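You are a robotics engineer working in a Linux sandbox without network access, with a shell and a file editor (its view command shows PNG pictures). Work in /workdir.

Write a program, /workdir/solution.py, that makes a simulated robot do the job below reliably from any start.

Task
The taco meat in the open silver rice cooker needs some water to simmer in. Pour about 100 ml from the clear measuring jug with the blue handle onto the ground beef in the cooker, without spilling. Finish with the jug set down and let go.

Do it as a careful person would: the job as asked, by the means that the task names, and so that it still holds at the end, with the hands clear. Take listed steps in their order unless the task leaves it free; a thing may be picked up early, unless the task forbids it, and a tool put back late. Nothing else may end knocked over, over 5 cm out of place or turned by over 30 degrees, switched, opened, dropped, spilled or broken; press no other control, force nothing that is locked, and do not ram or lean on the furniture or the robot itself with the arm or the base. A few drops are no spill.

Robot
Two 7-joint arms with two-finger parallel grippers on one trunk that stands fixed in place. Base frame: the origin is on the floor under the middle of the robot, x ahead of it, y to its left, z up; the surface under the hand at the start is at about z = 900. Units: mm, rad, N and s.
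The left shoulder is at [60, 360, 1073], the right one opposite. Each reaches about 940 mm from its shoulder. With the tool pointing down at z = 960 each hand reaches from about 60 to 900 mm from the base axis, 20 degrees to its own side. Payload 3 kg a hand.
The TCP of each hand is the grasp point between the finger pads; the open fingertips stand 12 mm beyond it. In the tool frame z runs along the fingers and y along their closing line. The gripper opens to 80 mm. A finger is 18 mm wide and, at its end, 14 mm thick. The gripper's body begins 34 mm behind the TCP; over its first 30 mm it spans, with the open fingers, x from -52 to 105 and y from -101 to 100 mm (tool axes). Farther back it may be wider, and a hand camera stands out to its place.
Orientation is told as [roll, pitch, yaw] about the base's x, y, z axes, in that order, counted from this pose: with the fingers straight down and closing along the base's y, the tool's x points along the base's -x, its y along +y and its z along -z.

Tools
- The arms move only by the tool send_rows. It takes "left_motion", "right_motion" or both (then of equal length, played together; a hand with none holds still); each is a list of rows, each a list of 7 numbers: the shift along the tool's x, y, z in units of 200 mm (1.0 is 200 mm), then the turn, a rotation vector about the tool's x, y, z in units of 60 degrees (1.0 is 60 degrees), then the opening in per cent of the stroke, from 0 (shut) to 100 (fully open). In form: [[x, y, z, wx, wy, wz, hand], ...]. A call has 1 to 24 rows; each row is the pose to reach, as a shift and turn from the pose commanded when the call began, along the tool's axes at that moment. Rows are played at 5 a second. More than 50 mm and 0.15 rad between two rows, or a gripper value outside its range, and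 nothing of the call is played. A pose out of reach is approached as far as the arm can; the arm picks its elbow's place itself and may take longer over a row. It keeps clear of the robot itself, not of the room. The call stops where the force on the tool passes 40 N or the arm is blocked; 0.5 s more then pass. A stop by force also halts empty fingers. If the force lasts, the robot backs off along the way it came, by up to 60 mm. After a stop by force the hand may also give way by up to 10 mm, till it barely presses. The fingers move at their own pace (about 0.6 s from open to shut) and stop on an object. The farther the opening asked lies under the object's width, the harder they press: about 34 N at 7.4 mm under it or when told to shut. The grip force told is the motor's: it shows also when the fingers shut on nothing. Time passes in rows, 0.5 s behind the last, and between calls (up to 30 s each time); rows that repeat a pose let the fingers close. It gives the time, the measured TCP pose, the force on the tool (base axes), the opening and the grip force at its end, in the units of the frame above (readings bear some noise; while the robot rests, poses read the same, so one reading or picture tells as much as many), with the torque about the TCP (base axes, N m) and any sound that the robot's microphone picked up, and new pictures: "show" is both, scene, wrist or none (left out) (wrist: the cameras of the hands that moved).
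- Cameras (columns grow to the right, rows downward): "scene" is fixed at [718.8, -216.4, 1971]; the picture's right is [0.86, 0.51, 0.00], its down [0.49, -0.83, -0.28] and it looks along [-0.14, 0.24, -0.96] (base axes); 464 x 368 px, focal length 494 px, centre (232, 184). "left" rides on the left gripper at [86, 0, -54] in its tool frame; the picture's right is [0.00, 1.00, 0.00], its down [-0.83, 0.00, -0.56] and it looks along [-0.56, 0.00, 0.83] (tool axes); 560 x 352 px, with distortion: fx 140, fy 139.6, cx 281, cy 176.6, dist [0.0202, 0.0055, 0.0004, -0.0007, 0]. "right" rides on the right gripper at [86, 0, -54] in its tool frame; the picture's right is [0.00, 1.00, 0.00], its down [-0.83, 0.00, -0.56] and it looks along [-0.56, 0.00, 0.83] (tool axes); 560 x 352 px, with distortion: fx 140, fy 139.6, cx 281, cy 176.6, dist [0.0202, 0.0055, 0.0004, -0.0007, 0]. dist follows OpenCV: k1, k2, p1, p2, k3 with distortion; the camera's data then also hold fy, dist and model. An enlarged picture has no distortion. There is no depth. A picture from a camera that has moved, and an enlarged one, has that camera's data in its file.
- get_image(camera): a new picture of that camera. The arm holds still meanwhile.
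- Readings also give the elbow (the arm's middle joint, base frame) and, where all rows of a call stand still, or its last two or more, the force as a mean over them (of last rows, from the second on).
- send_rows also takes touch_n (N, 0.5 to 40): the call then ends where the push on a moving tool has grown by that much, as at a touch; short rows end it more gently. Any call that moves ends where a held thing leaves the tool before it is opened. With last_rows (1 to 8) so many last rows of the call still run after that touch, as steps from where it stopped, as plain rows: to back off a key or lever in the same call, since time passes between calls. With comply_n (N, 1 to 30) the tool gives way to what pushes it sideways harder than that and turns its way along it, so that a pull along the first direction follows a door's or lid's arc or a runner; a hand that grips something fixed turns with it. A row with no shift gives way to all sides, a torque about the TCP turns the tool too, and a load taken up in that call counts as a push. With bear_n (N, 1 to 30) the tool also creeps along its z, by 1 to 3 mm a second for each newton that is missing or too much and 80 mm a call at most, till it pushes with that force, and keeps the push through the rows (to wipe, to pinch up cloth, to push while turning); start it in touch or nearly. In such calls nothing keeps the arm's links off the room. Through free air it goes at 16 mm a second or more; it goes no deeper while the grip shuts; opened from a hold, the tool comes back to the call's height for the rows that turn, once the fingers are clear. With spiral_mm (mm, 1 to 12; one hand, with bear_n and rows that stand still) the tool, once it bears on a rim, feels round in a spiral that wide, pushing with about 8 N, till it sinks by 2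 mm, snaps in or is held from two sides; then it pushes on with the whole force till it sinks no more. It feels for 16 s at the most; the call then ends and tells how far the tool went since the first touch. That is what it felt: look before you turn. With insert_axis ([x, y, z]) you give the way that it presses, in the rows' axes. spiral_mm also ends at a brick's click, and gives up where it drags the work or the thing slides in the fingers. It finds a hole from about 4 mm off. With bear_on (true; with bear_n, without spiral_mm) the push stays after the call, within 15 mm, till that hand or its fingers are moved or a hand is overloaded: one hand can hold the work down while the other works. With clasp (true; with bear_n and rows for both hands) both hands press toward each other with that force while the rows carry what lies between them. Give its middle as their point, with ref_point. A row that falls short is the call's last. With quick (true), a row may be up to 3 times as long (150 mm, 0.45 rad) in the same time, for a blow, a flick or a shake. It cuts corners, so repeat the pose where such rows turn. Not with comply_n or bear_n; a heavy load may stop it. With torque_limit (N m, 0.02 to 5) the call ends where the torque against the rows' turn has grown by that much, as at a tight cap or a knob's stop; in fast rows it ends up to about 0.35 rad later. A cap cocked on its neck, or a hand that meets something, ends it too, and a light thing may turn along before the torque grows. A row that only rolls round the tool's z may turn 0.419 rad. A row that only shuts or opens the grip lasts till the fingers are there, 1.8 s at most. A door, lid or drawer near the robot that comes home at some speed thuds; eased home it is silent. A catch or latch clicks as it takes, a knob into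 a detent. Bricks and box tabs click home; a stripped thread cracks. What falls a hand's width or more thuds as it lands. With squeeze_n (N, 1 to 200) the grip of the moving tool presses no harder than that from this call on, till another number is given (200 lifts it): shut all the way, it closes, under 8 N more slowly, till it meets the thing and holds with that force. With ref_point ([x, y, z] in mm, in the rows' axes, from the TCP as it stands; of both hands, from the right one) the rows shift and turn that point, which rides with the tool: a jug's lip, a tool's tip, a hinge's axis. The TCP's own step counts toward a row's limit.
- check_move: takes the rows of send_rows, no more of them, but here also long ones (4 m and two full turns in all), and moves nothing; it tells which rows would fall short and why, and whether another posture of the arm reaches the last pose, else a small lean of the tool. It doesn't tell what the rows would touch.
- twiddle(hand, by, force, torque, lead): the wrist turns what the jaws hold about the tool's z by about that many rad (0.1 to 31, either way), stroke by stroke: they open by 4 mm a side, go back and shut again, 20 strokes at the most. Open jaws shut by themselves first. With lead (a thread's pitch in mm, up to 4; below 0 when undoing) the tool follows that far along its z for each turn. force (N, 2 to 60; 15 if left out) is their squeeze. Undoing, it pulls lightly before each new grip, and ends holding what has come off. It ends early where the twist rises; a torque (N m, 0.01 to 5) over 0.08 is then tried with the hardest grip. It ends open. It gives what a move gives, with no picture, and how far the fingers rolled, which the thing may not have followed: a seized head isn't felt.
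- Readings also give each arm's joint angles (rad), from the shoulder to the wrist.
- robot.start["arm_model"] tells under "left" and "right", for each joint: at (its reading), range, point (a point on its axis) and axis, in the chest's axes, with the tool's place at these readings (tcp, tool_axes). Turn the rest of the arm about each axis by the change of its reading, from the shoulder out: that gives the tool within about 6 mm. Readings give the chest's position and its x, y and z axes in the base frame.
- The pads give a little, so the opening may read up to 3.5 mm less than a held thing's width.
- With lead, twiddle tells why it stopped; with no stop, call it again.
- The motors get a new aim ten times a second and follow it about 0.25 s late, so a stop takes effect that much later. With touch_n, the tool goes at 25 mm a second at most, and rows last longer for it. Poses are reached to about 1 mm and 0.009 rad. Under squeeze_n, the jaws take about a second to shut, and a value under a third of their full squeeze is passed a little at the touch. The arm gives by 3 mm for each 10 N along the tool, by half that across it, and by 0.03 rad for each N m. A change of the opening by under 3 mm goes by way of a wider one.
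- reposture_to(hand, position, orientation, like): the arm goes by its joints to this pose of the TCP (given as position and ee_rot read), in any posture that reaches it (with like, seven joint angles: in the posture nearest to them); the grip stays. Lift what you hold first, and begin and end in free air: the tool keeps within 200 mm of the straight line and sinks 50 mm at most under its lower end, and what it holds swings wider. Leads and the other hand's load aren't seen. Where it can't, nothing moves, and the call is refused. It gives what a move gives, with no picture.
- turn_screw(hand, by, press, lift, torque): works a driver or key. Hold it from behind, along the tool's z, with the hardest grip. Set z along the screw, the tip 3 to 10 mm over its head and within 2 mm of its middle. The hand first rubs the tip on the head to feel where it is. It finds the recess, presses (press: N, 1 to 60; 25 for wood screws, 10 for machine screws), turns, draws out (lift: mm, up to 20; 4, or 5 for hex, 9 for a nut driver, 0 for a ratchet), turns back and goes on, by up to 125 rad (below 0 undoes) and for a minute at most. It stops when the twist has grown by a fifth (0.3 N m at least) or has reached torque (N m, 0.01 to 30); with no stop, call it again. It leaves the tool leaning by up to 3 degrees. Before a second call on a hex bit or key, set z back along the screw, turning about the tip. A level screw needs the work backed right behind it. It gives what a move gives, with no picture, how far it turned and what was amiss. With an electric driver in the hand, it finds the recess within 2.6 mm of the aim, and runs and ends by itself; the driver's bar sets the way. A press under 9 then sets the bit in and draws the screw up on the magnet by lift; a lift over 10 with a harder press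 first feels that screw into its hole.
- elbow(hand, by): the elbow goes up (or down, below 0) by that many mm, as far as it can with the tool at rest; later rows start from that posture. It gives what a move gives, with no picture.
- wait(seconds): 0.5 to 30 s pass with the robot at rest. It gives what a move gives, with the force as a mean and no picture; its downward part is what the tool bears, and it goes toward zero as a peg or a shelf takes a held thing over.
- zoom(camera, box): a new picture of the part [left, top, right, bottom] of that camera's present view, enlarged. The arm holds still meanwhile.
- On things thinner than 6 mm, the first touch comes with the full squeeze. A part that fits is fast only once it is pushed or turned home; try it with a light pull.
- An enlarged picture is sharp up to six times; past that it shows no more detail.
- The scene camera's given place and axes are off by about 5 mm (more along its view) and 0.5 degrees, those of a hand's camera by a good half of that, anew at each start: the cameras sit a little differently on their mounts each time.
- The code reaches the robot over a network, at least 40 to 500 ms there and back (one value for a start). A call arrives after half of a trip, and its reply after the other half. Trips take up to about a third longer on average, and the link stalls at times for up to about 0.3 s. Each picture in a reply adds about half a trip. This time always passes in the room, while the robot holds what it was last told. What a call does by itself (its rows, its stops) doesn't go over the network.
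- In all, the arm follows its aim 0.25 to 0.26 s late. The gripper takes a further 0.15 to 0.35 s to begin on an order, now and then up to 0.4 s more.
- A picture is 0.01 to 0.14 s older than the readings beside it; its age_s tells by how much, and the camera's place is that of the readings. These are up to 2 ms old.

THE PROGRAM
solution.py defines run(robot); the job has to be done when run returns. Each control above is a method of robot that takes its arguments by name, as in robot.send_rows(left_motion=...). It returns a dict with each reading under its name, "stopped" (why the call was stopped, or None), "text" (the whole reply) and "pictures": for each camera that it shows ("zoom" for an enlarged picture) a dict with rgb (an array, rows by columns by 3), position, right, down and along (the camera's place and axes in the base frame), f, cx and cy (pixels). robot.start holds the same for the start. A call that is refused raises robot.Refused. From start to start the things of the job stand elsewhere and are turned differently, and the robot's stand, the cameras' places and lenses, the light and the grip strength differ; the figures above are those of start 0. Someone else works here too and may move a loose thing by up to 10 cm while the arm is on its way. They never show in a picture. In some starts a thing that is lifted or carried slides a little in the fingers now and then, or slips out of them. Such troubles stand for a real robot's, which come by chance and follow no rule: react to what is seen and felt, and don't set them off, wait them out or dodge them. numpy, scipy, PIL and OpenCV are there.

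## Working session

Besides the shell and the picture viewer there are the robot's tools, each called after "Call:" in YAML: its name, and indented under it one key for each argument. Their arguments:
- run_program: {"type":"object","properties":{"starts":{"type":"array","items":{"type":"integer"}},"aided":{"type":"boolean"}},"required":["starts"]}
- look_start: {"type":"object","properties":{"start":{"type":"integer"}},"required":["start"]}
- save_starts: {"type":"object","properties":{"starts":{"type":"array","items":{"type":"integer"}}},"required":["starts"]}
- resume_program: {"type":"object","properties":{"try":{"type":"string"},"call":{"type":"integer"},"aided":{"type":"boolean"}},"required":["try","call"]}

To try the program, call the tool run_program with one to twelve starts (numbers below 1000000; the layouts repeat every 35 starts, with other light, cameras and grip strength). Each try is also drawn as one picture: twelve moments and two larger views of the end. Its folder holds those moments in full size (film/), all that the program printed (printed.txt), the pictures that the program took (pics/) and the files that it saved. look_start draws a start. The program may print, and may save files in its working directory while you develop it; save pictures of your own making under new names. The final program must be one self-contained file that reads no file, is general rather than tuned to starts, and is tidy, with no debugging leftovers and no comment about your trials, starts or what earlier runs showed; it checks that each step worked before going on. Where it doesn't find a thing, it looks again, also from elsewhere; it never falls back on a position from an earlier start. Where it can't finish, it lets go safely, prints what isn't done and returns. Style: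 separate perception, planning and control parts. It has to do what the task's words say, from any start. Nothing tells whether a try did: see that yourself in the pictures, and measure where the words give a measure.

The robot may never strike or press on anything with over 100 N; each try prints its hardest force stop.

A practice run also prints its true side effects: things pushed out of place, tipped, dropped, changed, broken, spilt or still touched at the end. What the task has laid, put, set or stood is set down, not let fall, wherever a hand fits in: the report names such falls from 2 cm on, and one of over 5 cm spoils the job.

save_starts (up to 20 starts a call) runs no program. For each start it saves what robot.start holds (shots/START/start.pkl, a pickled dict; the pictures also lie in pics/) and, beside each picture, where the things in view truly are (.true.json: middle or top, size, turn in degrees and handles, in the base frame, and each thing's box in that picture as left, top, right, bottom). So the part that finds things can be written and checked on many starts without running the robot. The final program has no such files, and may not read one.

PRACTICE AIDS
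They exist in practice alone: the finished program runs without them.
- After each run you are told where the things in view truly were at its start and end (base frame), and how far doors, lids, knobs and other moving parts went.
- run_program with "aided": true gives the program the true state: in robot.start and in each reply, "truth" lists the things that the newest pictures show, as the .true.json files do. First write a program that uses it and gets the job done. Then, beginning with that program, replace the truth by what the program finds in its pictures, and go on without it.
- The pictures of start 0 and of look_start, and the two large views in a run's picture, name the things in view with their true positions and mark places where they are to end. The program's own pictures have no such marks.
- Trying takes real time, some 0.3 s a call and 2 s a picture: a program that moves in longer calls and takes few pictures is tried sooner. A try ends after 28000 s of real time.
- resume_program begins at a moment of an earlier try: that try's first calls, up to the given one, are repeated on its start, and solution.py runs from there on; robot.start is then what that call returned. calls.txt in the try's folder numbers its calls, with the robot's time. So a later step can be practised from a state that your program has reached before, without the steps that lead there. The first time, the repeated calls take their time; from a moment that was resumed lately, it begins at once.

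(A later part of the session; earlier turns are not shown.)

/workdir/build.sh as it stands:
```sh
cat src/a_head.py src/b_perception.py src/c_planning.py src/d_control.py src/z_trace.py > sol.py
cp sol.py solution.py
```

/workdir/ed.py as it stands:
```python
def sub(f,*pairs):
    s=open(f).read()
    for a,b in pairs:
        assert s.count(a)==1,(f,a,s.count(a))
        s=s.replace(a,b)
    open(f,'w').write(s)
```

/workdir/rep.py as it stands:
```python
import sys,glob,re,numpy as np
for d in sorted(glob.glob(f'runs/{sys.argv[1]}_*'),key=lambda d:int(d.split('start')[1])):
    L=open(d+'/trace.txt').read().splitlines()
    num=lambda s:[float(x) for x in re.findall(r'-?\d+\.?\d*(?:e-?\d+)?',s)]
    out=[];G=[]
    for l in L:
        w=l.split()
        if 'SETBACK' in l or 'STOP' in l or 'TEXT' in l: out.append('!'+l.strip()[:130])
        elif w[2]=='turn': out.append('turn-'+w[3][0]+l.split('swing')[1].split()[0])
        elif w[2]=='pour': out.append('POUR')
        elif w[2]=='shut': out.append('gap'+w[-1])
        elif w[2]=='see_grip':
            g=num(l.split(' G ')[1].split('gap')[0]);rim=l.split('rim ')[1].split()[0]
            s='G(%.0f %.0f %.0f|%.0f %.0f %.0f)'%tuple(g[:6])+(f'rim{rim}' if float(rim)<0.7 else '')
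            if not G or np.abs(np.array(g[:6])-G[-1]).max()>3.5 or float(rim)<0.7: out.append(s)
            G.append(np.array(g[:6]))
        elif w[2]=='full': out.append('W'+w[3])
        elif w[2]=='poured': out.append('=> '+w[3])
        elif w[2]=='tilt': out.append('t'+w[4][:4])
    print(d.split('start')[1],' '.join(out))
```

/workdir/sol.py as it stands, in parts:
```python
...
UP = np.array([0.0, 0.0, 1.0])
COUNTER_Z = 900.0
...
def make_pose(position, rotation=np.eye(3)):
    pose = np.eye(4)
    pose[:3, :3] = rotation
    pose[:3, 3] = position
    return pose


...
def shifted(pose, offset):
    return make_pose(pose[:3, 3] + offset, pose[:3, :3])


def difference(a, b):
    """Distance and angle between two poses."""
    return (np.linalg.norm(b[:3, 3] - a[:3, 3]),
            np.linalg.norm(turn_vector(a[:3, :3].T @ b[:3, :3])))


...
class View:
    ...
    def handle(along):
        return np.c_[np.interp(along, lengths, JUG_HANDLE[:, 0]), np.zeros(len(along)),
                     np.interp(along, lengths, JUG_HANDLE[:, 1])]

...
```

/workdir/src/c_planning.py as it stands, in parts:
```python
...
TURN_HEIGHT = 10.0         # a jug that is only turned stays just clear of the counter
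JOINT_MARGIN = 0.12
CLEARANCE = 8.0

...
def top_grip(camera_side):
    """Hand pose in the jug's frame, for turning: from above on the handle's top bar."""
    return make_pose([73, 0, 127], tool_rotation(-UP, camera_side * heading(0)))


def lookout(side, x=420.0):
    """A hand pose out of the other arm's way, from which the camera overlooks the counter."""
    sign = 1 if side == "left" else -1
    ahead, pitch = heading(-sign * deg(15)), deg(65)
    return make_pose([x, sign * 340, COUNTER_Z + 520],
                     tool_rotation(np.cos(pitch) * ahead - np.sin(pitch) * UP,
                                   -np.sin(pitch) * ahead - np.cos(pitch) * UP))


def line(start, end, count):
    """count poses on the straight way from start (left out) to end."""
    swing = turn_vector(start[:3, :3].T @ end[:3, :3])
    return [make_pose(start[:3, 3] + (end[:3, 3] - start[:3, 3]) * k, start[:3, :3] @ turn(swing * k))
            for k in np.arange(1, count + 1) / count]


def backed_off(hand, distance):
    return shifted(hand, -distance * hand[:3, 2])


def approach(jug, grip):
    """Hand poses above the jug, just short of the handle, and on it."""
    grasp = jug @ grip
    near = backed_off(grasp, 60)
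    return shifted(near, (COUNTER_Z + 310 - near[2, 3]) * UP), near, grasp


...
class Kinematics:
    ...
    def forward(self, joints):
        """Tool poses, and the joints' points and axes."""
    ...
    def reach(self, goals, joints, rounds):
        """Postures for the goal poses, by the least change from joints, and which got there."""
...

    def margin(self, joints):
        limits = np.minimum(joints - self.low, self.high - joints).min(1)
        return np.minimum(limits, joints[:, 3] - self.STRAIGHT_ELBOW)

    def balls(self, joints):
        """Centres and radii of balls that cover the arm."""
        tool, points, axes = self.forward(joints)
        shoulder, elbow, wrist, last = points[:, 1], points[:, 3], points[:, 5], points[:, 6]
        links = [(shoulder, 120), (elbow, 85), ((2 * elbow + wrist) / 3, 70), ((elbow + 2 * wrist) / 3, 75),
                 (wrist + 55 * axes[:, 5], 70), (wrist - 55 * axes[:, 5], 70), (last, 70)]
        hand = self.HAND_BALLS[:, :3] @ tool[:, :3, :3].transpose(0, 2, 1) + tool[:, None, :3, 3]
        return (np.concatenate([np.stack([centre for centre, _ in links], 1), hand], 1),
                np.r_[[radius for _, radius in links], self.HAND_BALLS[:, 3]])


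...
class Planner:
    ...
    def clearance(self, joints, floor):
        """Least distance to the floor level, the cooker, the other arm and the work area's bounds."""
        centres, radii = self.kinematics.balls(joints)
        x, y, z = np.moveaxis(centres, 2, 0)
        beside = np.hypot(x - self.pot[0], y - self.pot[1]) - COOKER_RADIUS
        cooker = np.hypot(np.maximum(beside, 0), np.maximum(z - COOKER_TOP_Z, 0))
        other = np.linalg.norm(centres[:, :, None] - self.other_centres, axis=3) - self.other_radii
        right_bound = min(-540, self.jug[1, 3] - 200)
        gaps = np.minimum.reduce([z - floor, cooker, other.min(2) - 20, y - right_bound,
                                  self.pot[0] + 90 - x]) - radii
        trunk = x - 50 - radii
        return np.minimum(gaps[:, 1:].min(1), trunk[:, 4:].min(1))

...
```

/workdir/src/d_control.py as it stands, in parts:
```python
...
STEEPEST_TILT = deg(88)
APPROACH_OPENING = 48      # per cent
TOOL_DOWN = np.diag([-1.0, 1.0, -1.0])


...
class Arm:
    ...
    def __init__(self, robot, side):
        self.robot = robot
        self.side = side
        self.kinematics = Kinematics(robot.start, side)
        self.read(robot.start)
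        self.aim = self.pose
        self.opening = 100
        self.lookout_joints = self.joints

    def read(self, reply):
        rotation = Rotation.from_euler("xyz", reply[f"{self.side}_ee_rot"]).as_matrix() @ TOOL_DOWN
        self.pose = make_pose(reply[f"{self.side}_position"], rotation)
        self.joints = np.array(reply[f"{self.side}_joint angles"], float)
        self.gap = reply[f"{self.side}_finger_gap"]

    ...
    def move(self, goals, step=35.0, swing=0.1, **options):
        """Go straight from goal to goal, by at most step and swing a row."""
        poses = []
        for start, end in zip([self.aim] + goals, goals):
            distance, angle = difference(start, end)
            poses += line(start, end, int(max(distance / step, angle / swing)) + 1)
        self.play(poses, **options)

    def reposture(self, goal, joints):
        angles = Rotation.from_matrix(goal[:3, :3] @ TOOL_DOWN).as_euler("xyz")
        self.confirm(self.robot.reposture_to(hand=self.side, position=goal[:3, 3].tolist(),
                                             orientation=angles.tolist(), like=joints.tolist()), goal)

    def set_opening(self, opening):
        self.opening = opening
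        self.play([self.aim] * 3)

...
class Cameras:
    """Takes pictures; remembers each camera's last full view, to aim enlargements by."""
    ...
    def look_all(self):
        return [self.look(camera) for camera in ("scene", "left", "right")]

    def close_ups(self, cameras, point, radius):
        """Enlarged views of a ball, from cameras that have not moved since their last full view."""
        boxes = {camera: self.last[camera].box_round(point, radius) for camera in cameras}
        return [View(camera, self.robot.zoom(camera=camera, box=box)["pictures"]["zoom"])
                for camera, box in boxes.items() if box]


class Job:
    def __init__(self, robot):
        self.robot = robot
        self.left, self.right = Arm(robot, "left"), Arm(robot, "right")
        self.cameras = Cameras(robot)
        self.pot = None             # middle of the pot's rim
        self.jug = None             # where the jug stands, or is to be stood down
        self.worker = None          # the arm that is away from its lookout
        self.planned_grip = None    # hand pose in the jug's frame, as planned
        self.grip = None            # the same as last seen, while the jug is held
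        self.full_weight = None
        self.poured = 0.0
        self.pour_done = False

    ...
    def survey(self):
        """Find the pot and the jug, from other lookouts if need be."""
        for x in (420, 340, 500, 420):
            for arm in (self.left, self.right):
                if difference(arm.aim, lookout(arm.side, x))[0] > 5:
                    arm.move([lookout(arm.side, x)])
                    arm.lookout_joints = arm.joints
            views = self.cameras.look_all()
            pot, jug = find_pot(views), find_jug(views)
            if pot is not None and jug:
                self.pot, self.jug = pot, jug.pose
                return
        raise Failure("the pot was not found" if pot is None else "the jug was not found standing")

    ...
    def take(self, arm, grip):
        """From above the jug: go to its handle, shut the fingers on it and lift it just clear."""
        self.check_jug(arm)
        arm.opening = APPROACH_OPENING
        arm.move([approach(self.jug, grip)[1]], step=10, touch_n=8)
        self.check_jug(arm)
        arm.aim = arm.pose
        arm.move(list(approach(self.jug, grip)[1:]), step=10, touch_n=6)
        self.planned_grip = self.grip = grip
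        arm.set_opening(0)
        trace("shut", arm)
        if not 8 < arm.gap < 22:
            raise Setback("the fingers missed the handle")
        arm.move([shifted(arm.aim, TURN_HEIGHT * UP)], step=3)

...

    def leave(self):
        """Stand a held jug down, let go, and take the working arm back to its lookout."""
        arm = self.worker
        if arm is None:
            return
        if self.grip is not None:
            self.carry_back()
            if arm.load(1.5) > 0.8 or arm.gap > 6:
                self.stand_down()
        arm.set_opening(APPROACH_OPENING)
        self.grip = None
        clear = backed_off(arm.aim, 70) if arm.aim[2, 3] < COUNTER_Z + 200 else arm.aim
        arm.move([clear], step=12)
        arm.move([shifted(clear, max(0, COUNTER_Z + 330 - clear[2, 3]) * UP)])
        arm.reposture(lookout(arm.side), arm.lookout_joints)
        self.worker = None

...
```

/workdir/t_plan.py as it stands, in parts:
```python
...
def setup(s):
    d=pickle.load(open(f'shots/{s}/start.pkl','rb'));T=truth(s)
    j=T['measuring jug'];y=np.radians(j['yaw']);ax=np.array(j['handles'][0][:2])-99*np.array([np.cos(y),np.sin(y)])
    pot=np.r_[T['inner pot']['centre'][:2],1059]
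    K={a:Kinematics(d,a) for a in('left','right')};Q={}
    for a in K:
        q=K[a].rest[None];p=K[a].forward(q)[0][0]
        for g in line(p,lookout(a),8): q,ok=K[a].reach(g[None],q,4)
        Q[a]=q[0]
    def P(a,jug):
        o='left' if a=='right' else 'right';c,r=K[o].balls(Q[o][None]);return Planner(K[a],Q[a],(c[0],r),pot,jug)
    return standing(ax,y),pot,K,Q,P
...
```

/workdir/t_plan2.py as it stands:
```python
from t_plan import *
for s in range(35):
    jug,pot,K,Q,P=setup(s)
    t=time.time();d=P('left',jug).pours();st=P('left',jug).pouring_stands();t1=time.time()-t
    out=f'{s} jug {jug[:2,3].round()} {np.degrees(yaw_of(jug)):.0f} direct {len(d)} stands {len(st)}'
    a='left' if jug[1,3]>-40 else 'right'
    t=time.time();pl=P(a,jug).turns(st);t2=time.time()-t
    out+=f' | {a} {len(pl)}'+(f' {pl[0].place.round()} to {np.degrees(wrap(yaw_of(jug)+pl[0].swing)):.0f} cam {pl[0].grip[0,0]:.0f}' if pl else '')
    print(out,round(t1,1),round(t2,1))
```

View /workdir/runs/014_start23/film.png

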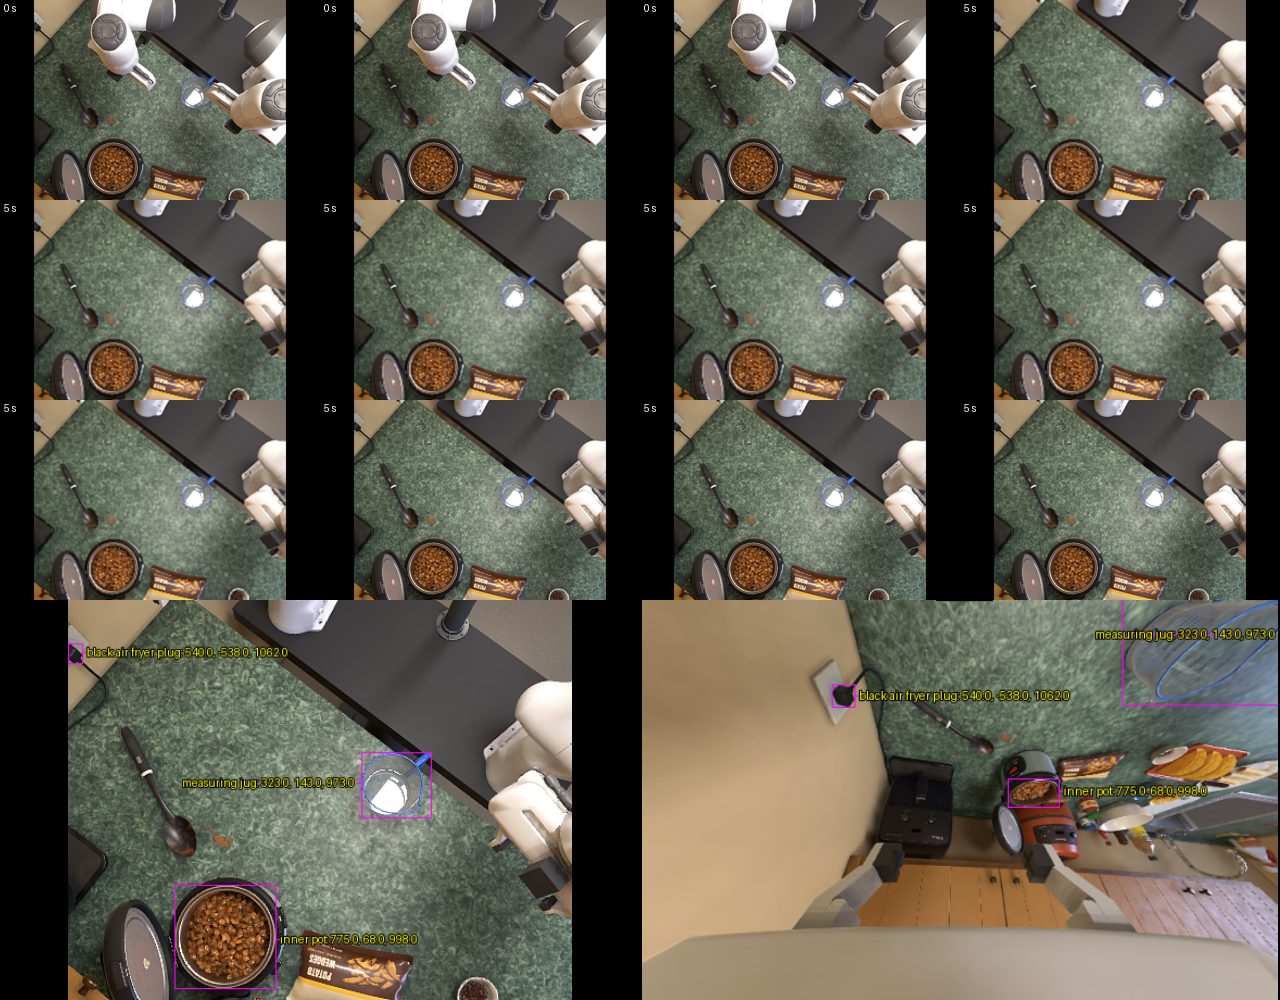

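```bash
cd /workdir && for s in 7 15 3 31 12; do echo == $s; awk '/ turn /{f=1} / pour /{f=0} f' runs/011_start$s/trace.txt | grep -E 'shut|see_grip|feel|survey|STOP' | sed -e 's/q\[[^]]*\]//' | cut -c1-260; done; for s in 1 4 19; do echo == $s; awk '/ turn /{f=1} / pour /{f=0} f' runs/012_start$s/trace.txt | grep -E 'shut|see_grip|feel|survey|STOP' | sed -e 's/q\[[^]]*\]//' | cut -c1-260 | head -14; done
```

```text
== 7
== 15
== 3
== 31
== 12
== 1
#15 t19.1 shut right p[ 417.6 -246.3 1025.9]  gap 11.6 
   STOP 17 stopped in row 12 (right hand): the held thing left the tool; the commanded pose is now the measured one
#21 t25.4 see_grip h[ 385.1 -174.8 1008.7] ypr[-145.7   -8.9   -0.7] rim 0.90 hd 0.76 G [ 68.47  -1.26 120.56] inhand ypr [-0.55 -9.12 -0.7 ] gap 0.00  TRUE h[385.0, -173.0, 1009.0] yaw -145.0 tilt 9 z [897.0, 1068.0]
#23 t29.9 feel 1.41 right p[ 397.2 -165.6 1026.8]  gap 0.0 
#25 t32.2 feel 1.54 right p[ 396.9 -165.8 1025.3]  gap 0.0 
#27 t34.5 feel 1.55 right p[ 397.2 -165.8 1024. ]  gap 0.0 
#29 t36.8 feel 1.39 right p[ 396.9 -165.3 1023.3]  gap 0.0 
#31 t39.1 feel 2.21 right p[ 396.7 -164.9 1022. ]  gap 0.0 
#33 t41.5 feel 2.38 right p[ 396.8 -165.1 1020.5]  gap 0.0 
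#35 t43.8 feel 1.76 right p[ 395.7 -165.  1019.8]  gap 0.0 
#37 t46.1 feel 0.06 right p[ 395.6 -164.8 1018.9]  gap 0.0 
#39 t48.5 feel -0.12 right p[ 396.6 -165.3 1017.6]  gap 0.0 
#46 t55.7 survey h[ 371.5 -186.   988. ] ypr[-144.5   -0.    -0. ] [ 818.99   13.01 1059.  ]  TRUE h[372.0, -182.0, 988.0] yaw -145.0 tilt 0 z [900.0, 1045.0]
#56 t70.8 shut right p[ 394.  -168.7 1027.8]  gap 12.0 
== 4
#15 t22.5 shut left p[ 470.3  -53.2 1025.6]  gap 10.9 
   STOP 16 stopped in row 3 (left hand): the held thing left the tool; the commanded pose is now the measured one
#20 t25.6 see_grip h[473.4 -86.5 997. ] ypr[-83.4  -3.2  -0.3] rim 0.59 hd 0.73 G [ 67.54   0.25 119.7 ] inhand ypr [-0.96 -2.92 -0.27] gap 0.40  TRUE h[474.0, -85.0, 996.0] yaw -82.0 tilt 3 z [899.0, 1054.0]
#22 t30.1 feel 1.11 left p[ 470.6  -60.  1024.9]  gap 0.4 
#24 t32.6 feel 1.39 left p[ 470.6  -60.3 1023.3]  gap 0.4 
#26 t35.0 feel 0.95 left p[ 470.8  -60.6 1022.1]  gap 0.4 
#28 t37.5 feel 1.22 left p[ 470.8  -60.6 1022.1]  gap 0.4 
#30 t39.9 feel 0.05 left p[ 470.9  -60.9 1020.5]  gap 0.4 
#32 t42.4 feel -0.07 left p[ 470.7  -60.9 1019.4]  gap 0.4 
#39 t50.4 survey h[474.8 -92.1 988. ] ypr[-82.9   0.   -0. ] [ 822.64   16.38 1059.  ]  TRUE h[474.0, -91.0, 988.0] yaw -83.0 tilt 0 z [900.0, 1045.0]
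#49 t68.2 shut left p[ 470.3  -65.4 1026.8]  gap 11.8 
   STOP 51 stopped in row 6 (left hand): the held thing left the tool; the commanded pose is now the measured one
#55 t73.5 see_grip h[ 458.3  -95.2 1010. ] ypr[-92.3  -8.7  -0. ] rim 0.74 hd 0.51 G [ 70.44  -1.96 118.35] inhand ypr [ 9.68 -8.62  0.01] gap 0.10  TRUE h[459.0, -95.0, 1008.0] yaw -92.0 tilt 8 z [898.0, 1067.0]
#57 t78.4 feel 2.48 left p[ 456.8  -81.7 1024.2]  gap 0.1 
== 19
#15 t23.0 shut right p[ 523.  -264.6 1028.4]  gap 12.1 
   STOP 18 stopped in row 8 (right hand): the held thing left the tool; the commanded pose is now the measured one
#22 t34.3 see_grip h[ 408.7  -61.  1009.4] ypr[169.9  -8.6   1.3] rim 0.76 hd 0.82 G [ 70.87   4.3  120.39] inhand ypr [-18.4   -8.44   1.15] gap 0.30  TRUE h[407.0, -63.0, 1011.0] yaw 171.0 tilt 9 z [898.0, 1069.0]
#24 t39.6 feel 2.78 right p[ 420.8  -71.1 1026.1]  gap 0.3 
#26 t42.2 feel 1.17 right p[ 419.7  -71.2 1025. ]  gap 0.3 
#28 t44.8 feel 1.88 right p[ 420.4  -70.6 1023.3]  gap 0.3 
#30 t47.4 feel 0.94 right p[ 420.3  -70.6 1023. ]  gap 0.3 
#32 t50.0 feel 1.03 right p[ 420.   -70.6 1022.5]  gap 0.3 
#34 t52.6 feel 1.46 right p[ 420.1  -70.7 1021.4]  gap 0.3 
#36 t55.2 feel 1.15 right p[ 420.3  -71.5 1019.8]  gap 0.3 
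#38 t57.8 feel -0.26 right p[ 420.4  -71.4 1018.8]  gap 0.3 
#45 t65.0 survey h[391.  -68.9 988. ] ypr[175.3   0.   -0. ] [ 821.81   15.04 1059.  ]  TRUE h[392.0, -70.0, 988.0] yaw 176.0 tilt 0 z [900.0, 1045.0]
#55 t84.5 shut right p[ 416.1  -71.9 1026.6]  gap 11.9 
   STOP 56 stopped in row 4 (right hand): the held thing left the tool; the commanded pose is now the measured oneawk: fatal: cannot open file `runs/011_start7/trace.txt' for reading: No such file or directory
awk: fatal: cannot open file `runs/011_start15/trace.txt' for reading: No such file or directory
awk: fatal: cannot open file `runs/011_start3/trace.txt' for reading: No such file or directory
awk: fatal: cannot open file `runs/011_start31/trace.txt' for reading: No such file or directory
awk: fatal: cannot open file `runs/011_start12/trace.txt' for reading: No such file or directory
```

```bash
cd /workdir && for s in 7 15 3 31 12; do echo == $s; awk '/ turn /{f=1} / pour /{f=0} f' runs/011_start$s/printed.txt | grep -E 'shut|see_grip|feel|survey|STOP' | sed -e 's/q\[[^]]*\]//' | cut -c1-260; done
```

```text
== 7
#15 t20.5 shut right p[ 503.3 -147.  1030.5]  gap 12.3 
#21 tNone see_grip [[552.  -28.  897.4] h[457.2  -0.9 985.8] ypr [164.1  -0.3   0. ]] rim 0.91 hd 0.95 TCP-in-jug [ 66.63  -1.76 145.54] inhand ypr [-0.43 -0.26  0.27] gap 11.80  TRUE h[460.0, 0.0, 988.0] yaw 165.0 tilt 0 z [900.0, 1045.0]
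#23 t31.8 feel 4.12 right p[ 488.    -6.2 1053.6]  gap 11.8 
#25 t34.5 feel 1.80 right p[ 487.9   -6.1 1053. ]  gap 11.8 
#27 t37.1 feel 0.55 right p[ 488.1   -6.8 1052.7]  gap 11.8 
#29 t39.7 feel -2.18 right p[ 487.7   -6.5 1051.7]  gap 11.8 
#36 tNone survey [[548.5 -27.2 900. ] h[454.3   3.1 988. ] ypr [162.2   0.   -0. ]] [ 872.94  -33.73 1059.  ]  TRUE h[457.0, 5.0, 988.0] yaw 162.0 tilt 0 z [900.0, 1045.0]
== 15
#15 t17.0 shut right p[ 375.3 -387.6 1029.4]  gap 11.9 
#22 tNone see_grip [[507.7 -23.9 905.9] h[ 419.1   -2.6 1002.1] ypr [164.8  -4.9  -1.7]] rim 0.74 hd 0.94 TCP-in-jug [ 74.89   0.35 128.07] inhand ypr [-0.5  -4.81 -1.61] gap 11.90  TRUE h[418.0, -3.0, 1000.0] yaw 165.0 tilt 5 z [898.0, 1060.0]
#24 t32.9 feel 4.53 right p[ 434.5   -4.4 1033.9]  gap 11.9 
#26 t35.3 feel 4.81 right p[ 434.3   -4.7 1032.6]  gap 11.9 
#28 t37.7 feel 4.44 right p[ 434.2   -4.7 1032.6]  gap 11.9 
#30 t40.2 feel 2.60 right p[ 434.9   -4.6 1031.2]  gap 11.9 
#32 t42.6 feel 1.66 right p[ 434.7   -4.6 1030.8]  gap 11.9 
#34 t45.0 feel -1.39 right p[ 434.9   -4.5 1029.9]  gap 11.9 
#41 tNone survey [[505.3 -21.  900. ] h[409.7   4.7 988. ] ypr [164.9   0.    0. ]] [ 772.35  -30.86 1059.  ]  TRUE h[410.0, 2.0, 988.0] yaw 165.0 tilt 0 z [900.0, 1045.0]
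== 3
#15 t17.3 shut right p[ 578.6  -76.5 1029.6]  gap 12.2 
#22 tNone see_grip [[497.1 -38.4 911.4] h[ 429.    18.4 1009.7] ypr [147.5  -6.8   7.4]] rim 0.95 hd 0.78 TCP-in-jug [ 72.27  -3.34 121.61] inhand ypr [-1.53 -6.53  7.24] gap 11.80  TRUE h[430.0, 20.0, 1006.0] yaw 148.0 tilt 10 z [894.0, 1070.0]
#24 t33.3 feel 0.75 right p[ 438.5    4.8 1027.4]  gap 11.7 
#26 t35.6 feel -1.31 right p[ 438.2    5.  1026.8]  gap 11.7 
#33 tNone survey [[490.5 -30.4 900. ] h[406.7  22.2 988. ] ypr [147.9  -0.   -0. ]] [ 819.37  -28.1  1059.  ]  TRUE h[413.0, 19.0, 988.0] yaw 148.0 tilt 0 z [900.0, 1045.0]
== 31
#15 t17.2 shut left p[ 599.8   49.9 1030. ]  gap 11.6 
#21 tNone see_grip [[555.1 120.2 902.2] h[459.6  96.1 990.6] ypr [-166.1   -0.3   -0.3]] rim 0.62 hd 0.92 TCP-in-jug [ 68.33   0.7  138.22] inhand ypr [-0.08 -0.28 -0.57] gap 11.60  TRUE h[461.0, 95.0, 988.0] yaw -166.0 tilt 0 z [900.0, 1045.0]
#23 t30.4 feel 3.82 left p[ 490.3  104.7 1042.6]  gap 11.6 
#25 t32.9 feel 1.55 left p[ 490.1  104.6 1042.2]  gap 11.6 
#27 t35.4 feel -0.93 left p[ 489.7  104.5 1041.5]  gap 11.6 
#34 tNone survey [[553.4 121.1 900. ] h[457.3  97.2 988. ] ypr [-166.   -0.   -0.]] [ 867.91  -37.17 1059.  ]  TRUE h[461.0, 97.0, 988.0] yaw -166.0 tilt 0 z [900.0, 1045.0]
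== 12
#15 t18.8 shut left p[ 414.2  225.8 1030.2]  gap 11.6 
#21 tNone see_grip [[503.5 127.5 904.3] h[ 425.6  174.1 1000.8] ypr [149.6  -5.1   0.5]] rim 0.88 hd 0.89 TCP-in-jug [ 71.34   1.94 130.45] inhand ypr [ 0.31 -5.1   0.25] gap 11.60  TRUE h[425.0, 172.0, 1000.0] yaw 149.0 tilt 5 z [898.0, 1059.0]
#23 t32.4 feel 4.62 left p[ 440.3  162.7 1036.5]  gap 11.6 
#25 t34.9 feel 4.45 left p[ 440.4  162.1 1035.4]  gap 11.6 
#27 t37.5 feel 4.60 left p[ 440.2  162.2 1033.9]  gap 11.6 
#29 t40.0 feel 2.53 left p[ 440.2  162.1 1033.1]  gap 11.6 
#31 t42.6 feel 0.41 left p[ 439.7  161.6 1032.4]  gap 11.6 
#33 t45.2 feel -1.40 left p[ 439.6  161.8 1032. ]  gap 11.6 
#40 tNone survey [[498.2 127.2 900. ] h[412.8 177.3 988. ] ypr [149.6  -0.    0. ]] [ 773.1    16.07 1059.  ]  TRUE h[415.0, 176.0, 988.0] yaw 149.0 tilt 0 z [900.0, 1045.0]
```

```bash
cd /workdir && cat src/a_head.py src/b_perception.py src/c_planning.py src/d_control.py src/z_trace.py > solution.py && cat >> solution.py <<'EOF'
def run(robot):
    np.set_printoptions(precision=2,suppress=True,linewidth=200)
    s=robot.start
    print(s['right_position'],s['right_ee_rot'],s['right_finger_gap'])
    c=Cameras(robot);c.look_all()
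    p=np.array(s['right_position'])
    c.close_ups(['left','right','scene'],p+[20,0,-10],60)
    r=robot.wait(seconds=3);print(r['right_mean force'],[t for t in r['truth'] if 'jug' in t['name']])
EOF
sed -n 14,30p runs/011_start7/calls.txt
```

```text
14 18.8 s send_rows
15 20.5 s send_rows
16 22.0 s send_rows
17 25.1 s send_rows
18 27.5 s wait
19 27.6 s get_image
20 28.0 s zoom
21 28.3 s zoom
22 30.1 s send_rows
23 31.8 s wait
24 32.7 s send_rows
25 34.5 s wait
26 35.4 s send_rows
27 37.1 s wait
28 38.0 s send_rows
29 39.7 s wait
30 41.9 s send_rows
```

Call:
resume_program:
  try: "011_start7"
  call: 23
  aided: true

```text
start 7: the program ran to its end; ended at 37 s after 7 calls; force stops 0; side effects: water jug is still touched; picture: runs/015_start7/film.png
truly, at the start (base frame, mm): measuring jug middle [556.0, -137.0, 973.0], turned -168.0 degrees; inner pot middle [875.0, -32.0, 998.0], turned -124.0 degrees
truly, at the end (base frame, mm): measuring jug middle [526.0, -17.0, 979.0], turned 164.0 degrees; inner pot middle [875.0, -32.0, 998.0], turned -124.0 degrees; lid release button middle [785.0, 30.0, 1028.0], slid to -0.0 (shut 0.0, open 4.0); rice cooker middle [880.0, -36.0, 982.0], turned -124.0 degrees; potato wedge bag middle [808.0, 221.0, 920.0]
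truly, parts that move: lid release button slides from 0 (shut) to 4 (open) mm: -0 at the start, -0 to -0 on the way, -0 at the end
[488.2, -6.2, 1053.7] [-0.01, 0.003, 2.866] 11.9
[0.07, 0.05, -4.07] [{'name': 'measuring jug', 'centre': [526.0, -17.0, 979.0], 'size': [166.0, 120.0, 145.0], 'yaw': 164.0, 'tilt': 5, 'foot_top_z': [899.0, 1059.0], 'handles': [[455.0, 3.0, 1001.0]]}]
```

```bash
cd /workdir && ls runs/015_start7/pics | tail -14; cat mont.py
```

```text
029_scene.json
029_scene.png
030_left.json
030_left.png
031_right.json
031_right.png
032_zoom.json
032_zoom.png
033_zoom.json
033_zoom.png
034_zoom.json
034_zoom.png
import sys, numpy as np
from PIL import Image, ImageDraw
def mont(files, out, cols=4, scale=1.0, labels=None):
    ims=[Image.open(f).convert('RGB') if isinstance(f,str) else Image.fromarray(f) for f in files]
    ims=[im.resize((int(im.width*scale),int(im.height*scale)),Image.LANCZOS) for im in ims]
    w=max(i.width for i in ims);h=max(i.height for i in ims)
    rows=(len(ims)+cols-1)//cols
    M=Image.new('RGB',(w*cols,h*rows))
    d=ImageDraw.Draw(M)
    for k,im in enumerate(ims):
        M.paste(im,((k%cols)*w,(k//cols)*h))
        d.text(((k%cols)*w+3,(k//cols)*h+3),str(labels[k] if labels else k),fill=(255,255,0))
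    M.save(out)
if __name__=='__main__':
    mont(sys.argv[4:],sys.argv[1],int(sys.argv[2]),float(sys.argv[3]),[f.split('/')[-1] for f in sys.argv[4:]])
```

```bash
cd /workdir && python3 mont.py v/g7.png 2 1.2 runs/015_start7/pics/031_right.png runs/015_start7/pics/03[234]_zoom.png
```

```text
(no output)
```

View /workdir/v/g7.png

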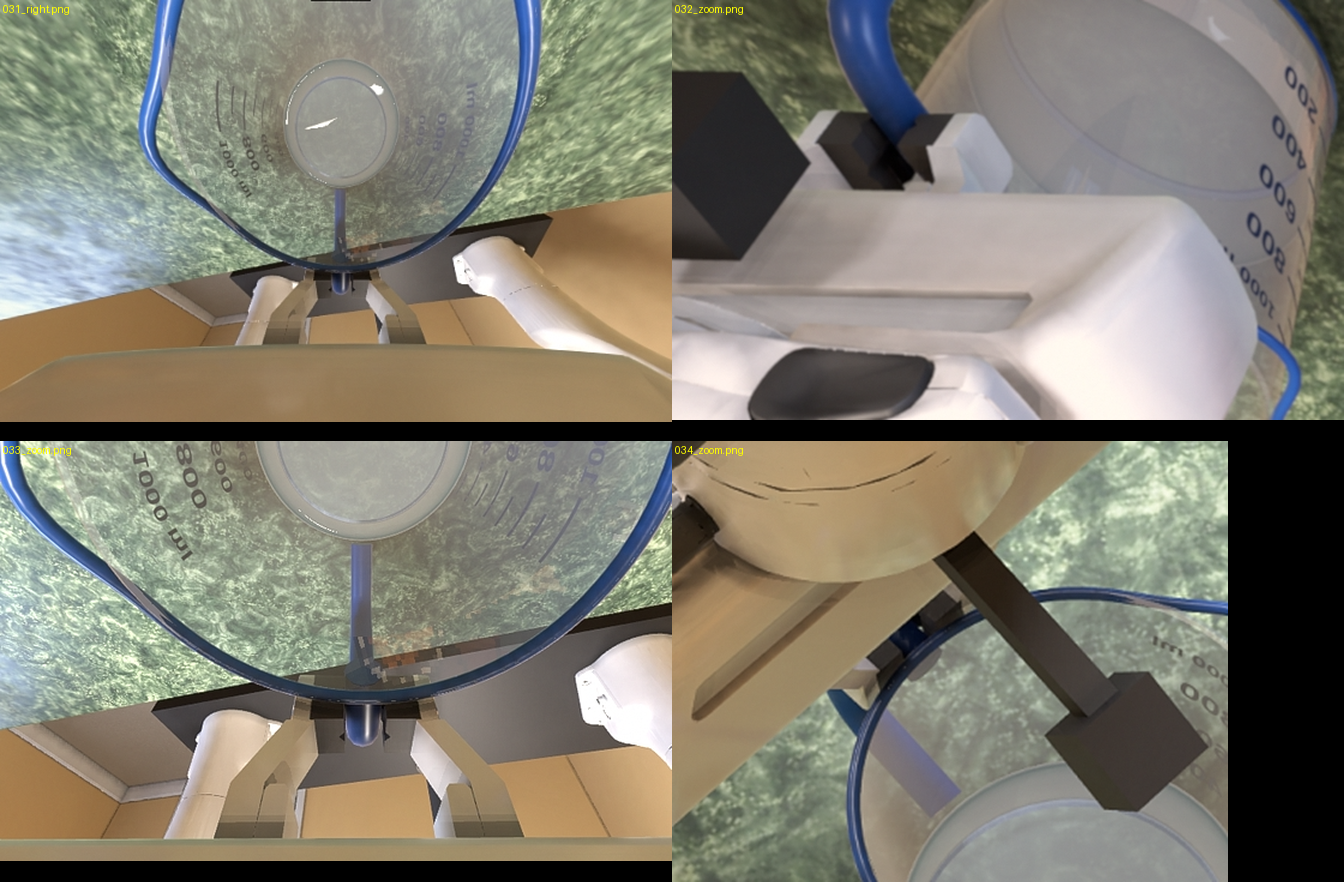

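```bash
cd /workdir && cat > e1.py <<'EOF'
from ed import sub
sub('src/c_planning.py',
("make_pose([73, 0, 127],","make_pose([73, 0, 132],"),
("make_pose([x, sign * 340, COUNTER_Z + 520],","make_pose([x, sign * 325, COUNTER_Z + 520],"),
("""    def margin(self, joints):""","""    def upright(self, goal):
        \"\"\"The posture for a goal pose with the elbow above the shoulder, not swung out.\"\"\"
        return self.reach(goal[None], self.rest[None] * [0, 1, 0, 1, 0, 1, 0], 25)[0][0]

    def margin(self, joints):"""),
("""        links = [(shoulder, 120), (elbow, 85), ((2 * elbow + wrist) / 3, 70), ((elbow + 2 * wrist) / 3, 75),
                 (wrist + 55 * axes[:, 5], 70), (wrist - 55 * axes[:, 5], 70), (last, 70)]
""","""        links = [(shoulder, 155), (elbow + 55 * axes[:, 3], 68), (elbow - 55 * axes[:, 3], 68),
                 ((2 * elbow + wrist) / 3, 70), ((elbow + 2 * wrist) / 3, 75),
                 (wrist + 55 * axes[:, 5], 72), (wrist - 55 * axes[:, 5], 72), (last, 70)]
"""),
("trunk[:, 4:].min(1))","trunk[:, 5:].min(1))"),
("other.min(2) - 20,","other.min(2) - 25,"),
)
sub('src/d_control.py',
("""        self.opening = 100
        self.lookout_joints = self.joints
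""","""        self.opening = 100
"""),
("""    def set_opening(self, opening):""","""    def go_to_lookout(self, x=LOOKOUT_XS[0]):
        goal = lookout(self.side, x)
        if difference(self.aim, goal)[0] > 5:
            self.reposture(goal, self.kinematics.upright(goal))

    def set_opening(self, opening):"""),
("""        for x in (420, 340, 500, 420):
            for arm in (self.left, self.right):
                if difference(arm.aim, lookout(arm.side, x))[0] > 5:
                    arm.move([lookout(arm.side, x)])
                    arm.lookout_joints = arm.joints
""","""        for x in LOOKOUT_XS:
            self.left.go_to_lookout(x)
            self.right.go_to_lookout(x)
"""),
("""APPROACH_OPENING = 48      # per cent
""","""APPROACH_OPENING = 48      # per cent
LOOKOUT_XS = (420, 340, 500, 420)
"""),
("""        self.planned_grip = None    # hand pose in the jug's frame, as planned
""","""        self.planned_grip = None    # hand pose in the jug's frame, while the fingers are at the handle
"""),
("""        arm.aim = arm.pose
        arm.move(list(approach(self.jug, grip)[1:]), step=10, touch_n=6)
        self.planned_grip = self.grip = grip
""","""        arm.aim = arm.pose
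        self.planned_grip = grip
        arm.move(list(approach(self.jug, grip)[1:]), step=10, touch_n=6)
        self.grip = grip
"""),
("""    def leave(self):
""","""    def let_go(self):
        \"\"\"Open the fingers and draw them back off the handle.\"\"\"
        arm = self.worker
        arm.set_opening(APPROACH_OPENING)
        self.grip = None
        at_handle = arm.aim
        try:
            arm.move([backed_off(at_handle, STANDOFF)], step=12)
        except Setback:
            if difference(arm.pose, at_handle)[0] < STANDOFF / 2:
                raise
        self.planned_grip = None

    def leave(self):
"""),
("""        arm.set_opening(APPROACH_OPENING)
        self.grip = None
        clear = backed_off(arm.aim, 70) if arm.aim[2, 3] < COUNTER_Z + 200 else arm.aim
        arm.move([clear], step=12)
        arm.move([shifted(clear, max(0, COUNTER_Z + 330 - clear[2, 3]) * UP)])
        arm.reposture(lookout(arm.side), arm.lookout_joints)
""","""        if self.planned_grip is not None:
            self.let_go()
        if arm.aim[2, 3] < ABOVE_Z - 30:
            arm.move([shifted(arm.aim, (ABOVE_Z - arm.aim[2, 3]) * UP)])
        arm.go_to_lookout()
"""),
)
sub('src/c_planning.py',
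("""    near = backed_off(grasp, 60)
    return shifted(near, (COUNTER_Z + 310 - near[2, 3]) * UP), near, grasp""","""    near = backed_off(grasp, STANDOFF)
    return shifted(near, (ABOVE_Z - near[2, 3]) * UP), near, grasp"""),
("""JOINT_MARGIN = 0.12
""","""STANDOFF = 60.0            # the hand comes to the handle, and leaves it, along its fingers
ABOVE_Z = COUNTER_Z + 310  # height at which the hand comes and goes
JOINT_MARGIN = 0.12
"""),
("def lookout(side, x=420.0):","def lookout(side, x):"),
)
EOF
python3 e1.py && sh build.sh && python3 - <<'EOF'
import re
s=open('/workdir/t_plan.py').read()
s=s.replace("""        q=K[a].rest[None];p=K[a].forward(q)[0][0]
        for g in line(p,lookout(a),8): q,ok=K[a].reach(g[None],q,4)
        Q[a]=q[0]""","        Q[a]=K[a].upright(lookout(a,420))")
open('/workdir/t_plan.py','w').write(s)
EOF
cat > t_c.py <<'EOF'
from t_plan import *
for s in (0,23,15):
    jug,pot,K,Q,P=setup(s)
    for x in (420,340,500):
        for a in K:
            q=K[a].upright(lookout(a,x));c,r=K[a].balls(q[None]);print(s,x,a,q,(c[0,1:,1]-r[1:]).min().round(),np.round(difference(K[a].forward(q[None])[0][0],lookout(a,x)),2))
EOF
python3 t_c.py; python3 t_plan2.py
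```

```text
0 420 left [ 0.06 -0.7  -0.01  1.94  0.08  1.47 -0.2 ] 225.0 [0. 0.]
0 420 right [ 0.06 -0.7  -0.01  1.94  0.08  1.47 -0.2 ] -493.0 [0. 0.]
0 340 left [ 0.07 -0.9  -0.    2.04  0.08  1.58 -0.17] 227.0 [0. 0.]
0 340 right [ 0.07 -0.9  -0.    2.04  0.08  1.58 -0.17] -498.0 [0. 0.]
0 500 left [ 0.06 -0.48 -0.01  1.79  0.09  1.41 -0.21] 223.0 [0. 0.]
0 500 right [ 0.06 -0.48 -0.01  1.79  0.09  1.41 -0.21] -488.0 [0. 0.]
23 420 left [ 0.08 -0.7  -0.02  1.94  0.07  1.47 -0.19] 226.0 [0. 0.]
23 420 right [ 0.06 -0.7  -0.01  1.94  0.08  1.48 -0.2 ] -492.0 [0. 0.]
23 340 left [ 0.09 -0.9  -0.01  2.04  0.07  1.58 -0.17] 227.0 [0. 0.]
23 340 right [ 0.07 -0.9  -0.    2.04  0.08  1.58 -0.18] -497.0 [0. 0.]
23 500 left [ 0.08 -0.48 -0.03  1.79  0.08  1.41 -0.2 ] 224.0 [0. 0.]
23 500 right [ 0.05 -0.48 -0.01  1.79  0.09  1.41 -0.21] -487.0 [0. 0.]
15 420 left [ 0.06 -0.7  -0.    1.94  0.08  1.48 -0.2 ] 225.0 [0. 0.]
15 420 right [ 0.07 -0.7  -0.01  1.94  0.08  1.48 -0.19] -493.0 [0. 0.]
15 340 left [ 0.07 -0.9  -0.    2.04  0.08  1.58 -0.18] 226.0 [0. 0.]
15 340 right [ 0.08 -0.9  -0.    2.04  0.08  1.58 -0.17] -498.0 [0. 0.]
15 500 left [ 0.05 -0.48 -0.    1.79  0.09  1.41 -0.22] 223.0 [0. 0.]
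15 500 right [ 0.06 -0.48 -0.01  1.79  0.09  1.41 -0.21] -488.0 [0. 0.]
0 jug [483. 104.] 70 direct 0 stands 15 | left 15 [519. 120.] to 150 cam 1 0.4 0.3
1 jug [ 440. -173.] -107 direct 0 stands 22 | right 22 [520. -30.] to 150 cam 1 0.5 0.4
2 jug [488.  55.] -161 direct 1 stands 15 | left 30 [479.  70.] to -165 cam 1 0.5 0.3
3 jug [506. -67.] -10 direct 0 stands 23 | right 46 [520. -30.] to 150 cam -1 0.7 0.9
4 jug [461.  18.] -82 direct 0 stands 22 | left 22 [520.  70.] to -165 cam -1 0.5 0.4
5 jug [ 466. -116.] 43 direct 0 stands 22 | right 30 [520. -30.] to 150 cam -1 0.6 0.5
6 jug [329. 128.] 39 direct 0 stands 15 | left 23 [519. 120.] to 150 cam 1 0.4 0.5
7 jug [ 579. -132.] -168 direct 0 stands 22 | right 44 [560. -30.] to 150 cam -1 0.5 0.4
8 jug [396.  31.] -167 direct 0 stands 15 | left 30 [479.  70.] to -165 cam -1 0.4 0.3
9 jug [412.  82.] 106 direct 0 stands 23 | left 23 [520.  70.] to 150 cam 1 0.5 0.4
10 jug [366. -39.] 64 direct 0 stands 15 | left 19 [519. -30.] to 150 cam 1 0.4 0.3
11 jug [449. 117.] -84 direct 0 stands 22 | left 22 [520. 120.] to -165 cam -1 0.5 0.4
12 jug [365. 173.] 46 direct 0 stands 15 | left 23 [519. 120.] to 150 cam 1 0.3 0.3
13 jug [549.  85.] 77 direct 0 stands 22 | left 22 [560.  70.] to 150 cam 1 0.5 0.3
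14 jug [465.  31.] 10 direct 0 stands 15 | left 30 [519.  20.] to 150 cam 1 0.4 0.5
15 jug [ 349. -318.] -70 direct 0 stands 14 | right 18 [519. -30.] to 150 cam 1 0.4 0.3
16 jug [ 491. -142.] 96 direct 1 stands 22 | right 41 [520. -30.] to 150 cam -1 0.5 0.4
17 jug [387.  12.] 52 direct 0 stands 22 | left 26 [520.  20.] to 150 cam 1 0.6 0.4
18 jug [483. 133.] 122 direct 0 stands 15 | left 15 [519. 120.] to 150 cam 1 0.4 0.3
19 jug [ 479. -205.] -51 direct 0 stands 23 | right 37 [520. -30.] to 150 cam 1 0.5 0.7
20 jug [439.  52.] -24 direct 0 stands 15 | left 30 [479.  70.] to -165 cam -1 0.4 0.6
21 jug [474.  89.] 166 direct 1 stands 22 | left 44 [520.  70.] to 165 cam 1 0.6 0.5
22 jug [ 486. -123.] -115 direct 0 stands 22 | right 22 [520. -30.] to 150 cam 1 0.5 0.3
23 jug [346. 138.] 168 direct 0 stands 15 | left 30 [479. 120.] to -180 cam 1 0.4 0.4
24 jug [ 434. -164.] -39 direct 0 stands 22 | right 40 [520. -30.] to 150 cam 1 0.6 0.6
25 jug [ 487. -206.] 134 direct 0 stands 22 | right 44 [520. -30.] to 150 cam -1 0.5 0.5
26 jug [ 460. -163.] -96 direct 0 stands 22 | right 22 [520. -30.] to 150 cam 1 0.5 0.4
27 jug [520. 212.] -37 direct 0 stands 22 | left 40 [520. 120.] to -165 cam -1 0.5 0.7
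28 jug [ 476. -106.] -112 direct 0 stands 22 | right 22 [520. -30.] to 150 cam 1 0.5 0.3
29 jug [439.  20.] -72 direct 0 stands 23 | left 23 [520.  70.] to -165 cam -1 0.5 0.5
30 jug [532. 180.] -94 direct 0 stands 22 | left 22 [520. 120.] to -165 cam -1 0.5 0.4
31 jug [584. 119.] -78 direct 0 stands 22 | left 22 [560. 120.] to -165 cam -1 0.5 0.4
32 jug [ 501. -104.] -164 direct 0 stands 23 | right 46 [520. -30.] to 150 cam -1 0.6 0.5
33 jug [383.  22.] -59 direct 0 stands 22 | left 36 [520.  70.] to -165 cam -1 0.5 0.6
34 jug [ 535. -299.] -1 direct 0 stands 22 | right 44 [520. -30.] to 150 cam -1 0.5 0.8
```

```bash
cd /workdir && python3 - <<'EOF'
from ed import sub
sub('src/c_planning.py',("min(-540, self.jug[1, 3] - 200)","min(-525, self.jug[1, 3] - 220)"))
sub('rep.py',("out.append('!'+l.strip()[:130])","out.append('!'+l.strip().replace('; the commanded pose is now the measured one','')[:110]) if 'STOP' not in l else None"))
EOF
sh build.sh; python3 t_plan2.py | grep right
```

```text
1 jug [ 440. -173.] -107 direct 0 stands 22 | right 22 [520. -30.] to 150 cam 1 0.6 0.3
3 jug [506. -67.] -10 direct 0 stands 23 | right 46 [520. -30.] to 150 cam -1 0.6 0.9
5 jug [ 466. -116.] 43 direct 0 stands 22 | right 30 [520. -30.] to 150 cam -1 0.6 0.5
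7 jug [ 579. -132.] -168 direct 0 stands 22 | right 44 [560. -30.] to 150 cam -1 0.6 0.4
15 jug [ 349. -318.] -70 direct 0 stands 14 | right 18 [519. -30.] to 150 cam 1 0.4 0.3
16 jug [ 491. -142.] 96 direct 1 stands 22 | right 41 [520. -30.] to 150 cam -1 0.6 0.4
19 jug [ 479. -205.] -51 direct 0 stands 23 | right 37 [520. -30.] to 150 cam 1 0.6 0.7
22 jug [ 486. -123.] -115 direct 0 stands 22 | right 22 [520. -30.] to 150 cam 1 0.6 0.3
24 jug [ 434. -164.] -39 direct 0 stands 22 | right 40 [520. -30.] to 150 cam 1 0.6 0.6
25 jug [ 487. -206.] 134 direct 0 stands 22 | right 44 [520. -30.] to 150 cam -1 0.6 0.5
26 jug [ 460. -163.] -96 direct 0 stands 22 | right 22 [520. -30.] to 150 cam 1 0.6 0.3
28 jug [ 476. -106.] -112 direct 0 stands 22 | right 22 [520. -30.] to 150 cam 1 0.6 0.3
32 jug [ 501. -104.] -164 direct 0 stands 23 | right 46 [520. -30.] to 150 cam -1 0.6 0.5
34 jug [ 535. -299.] -1 direct 0 stands 22 | right 44 [520. -30.] to 150 cam -1 0.6 0.8
```

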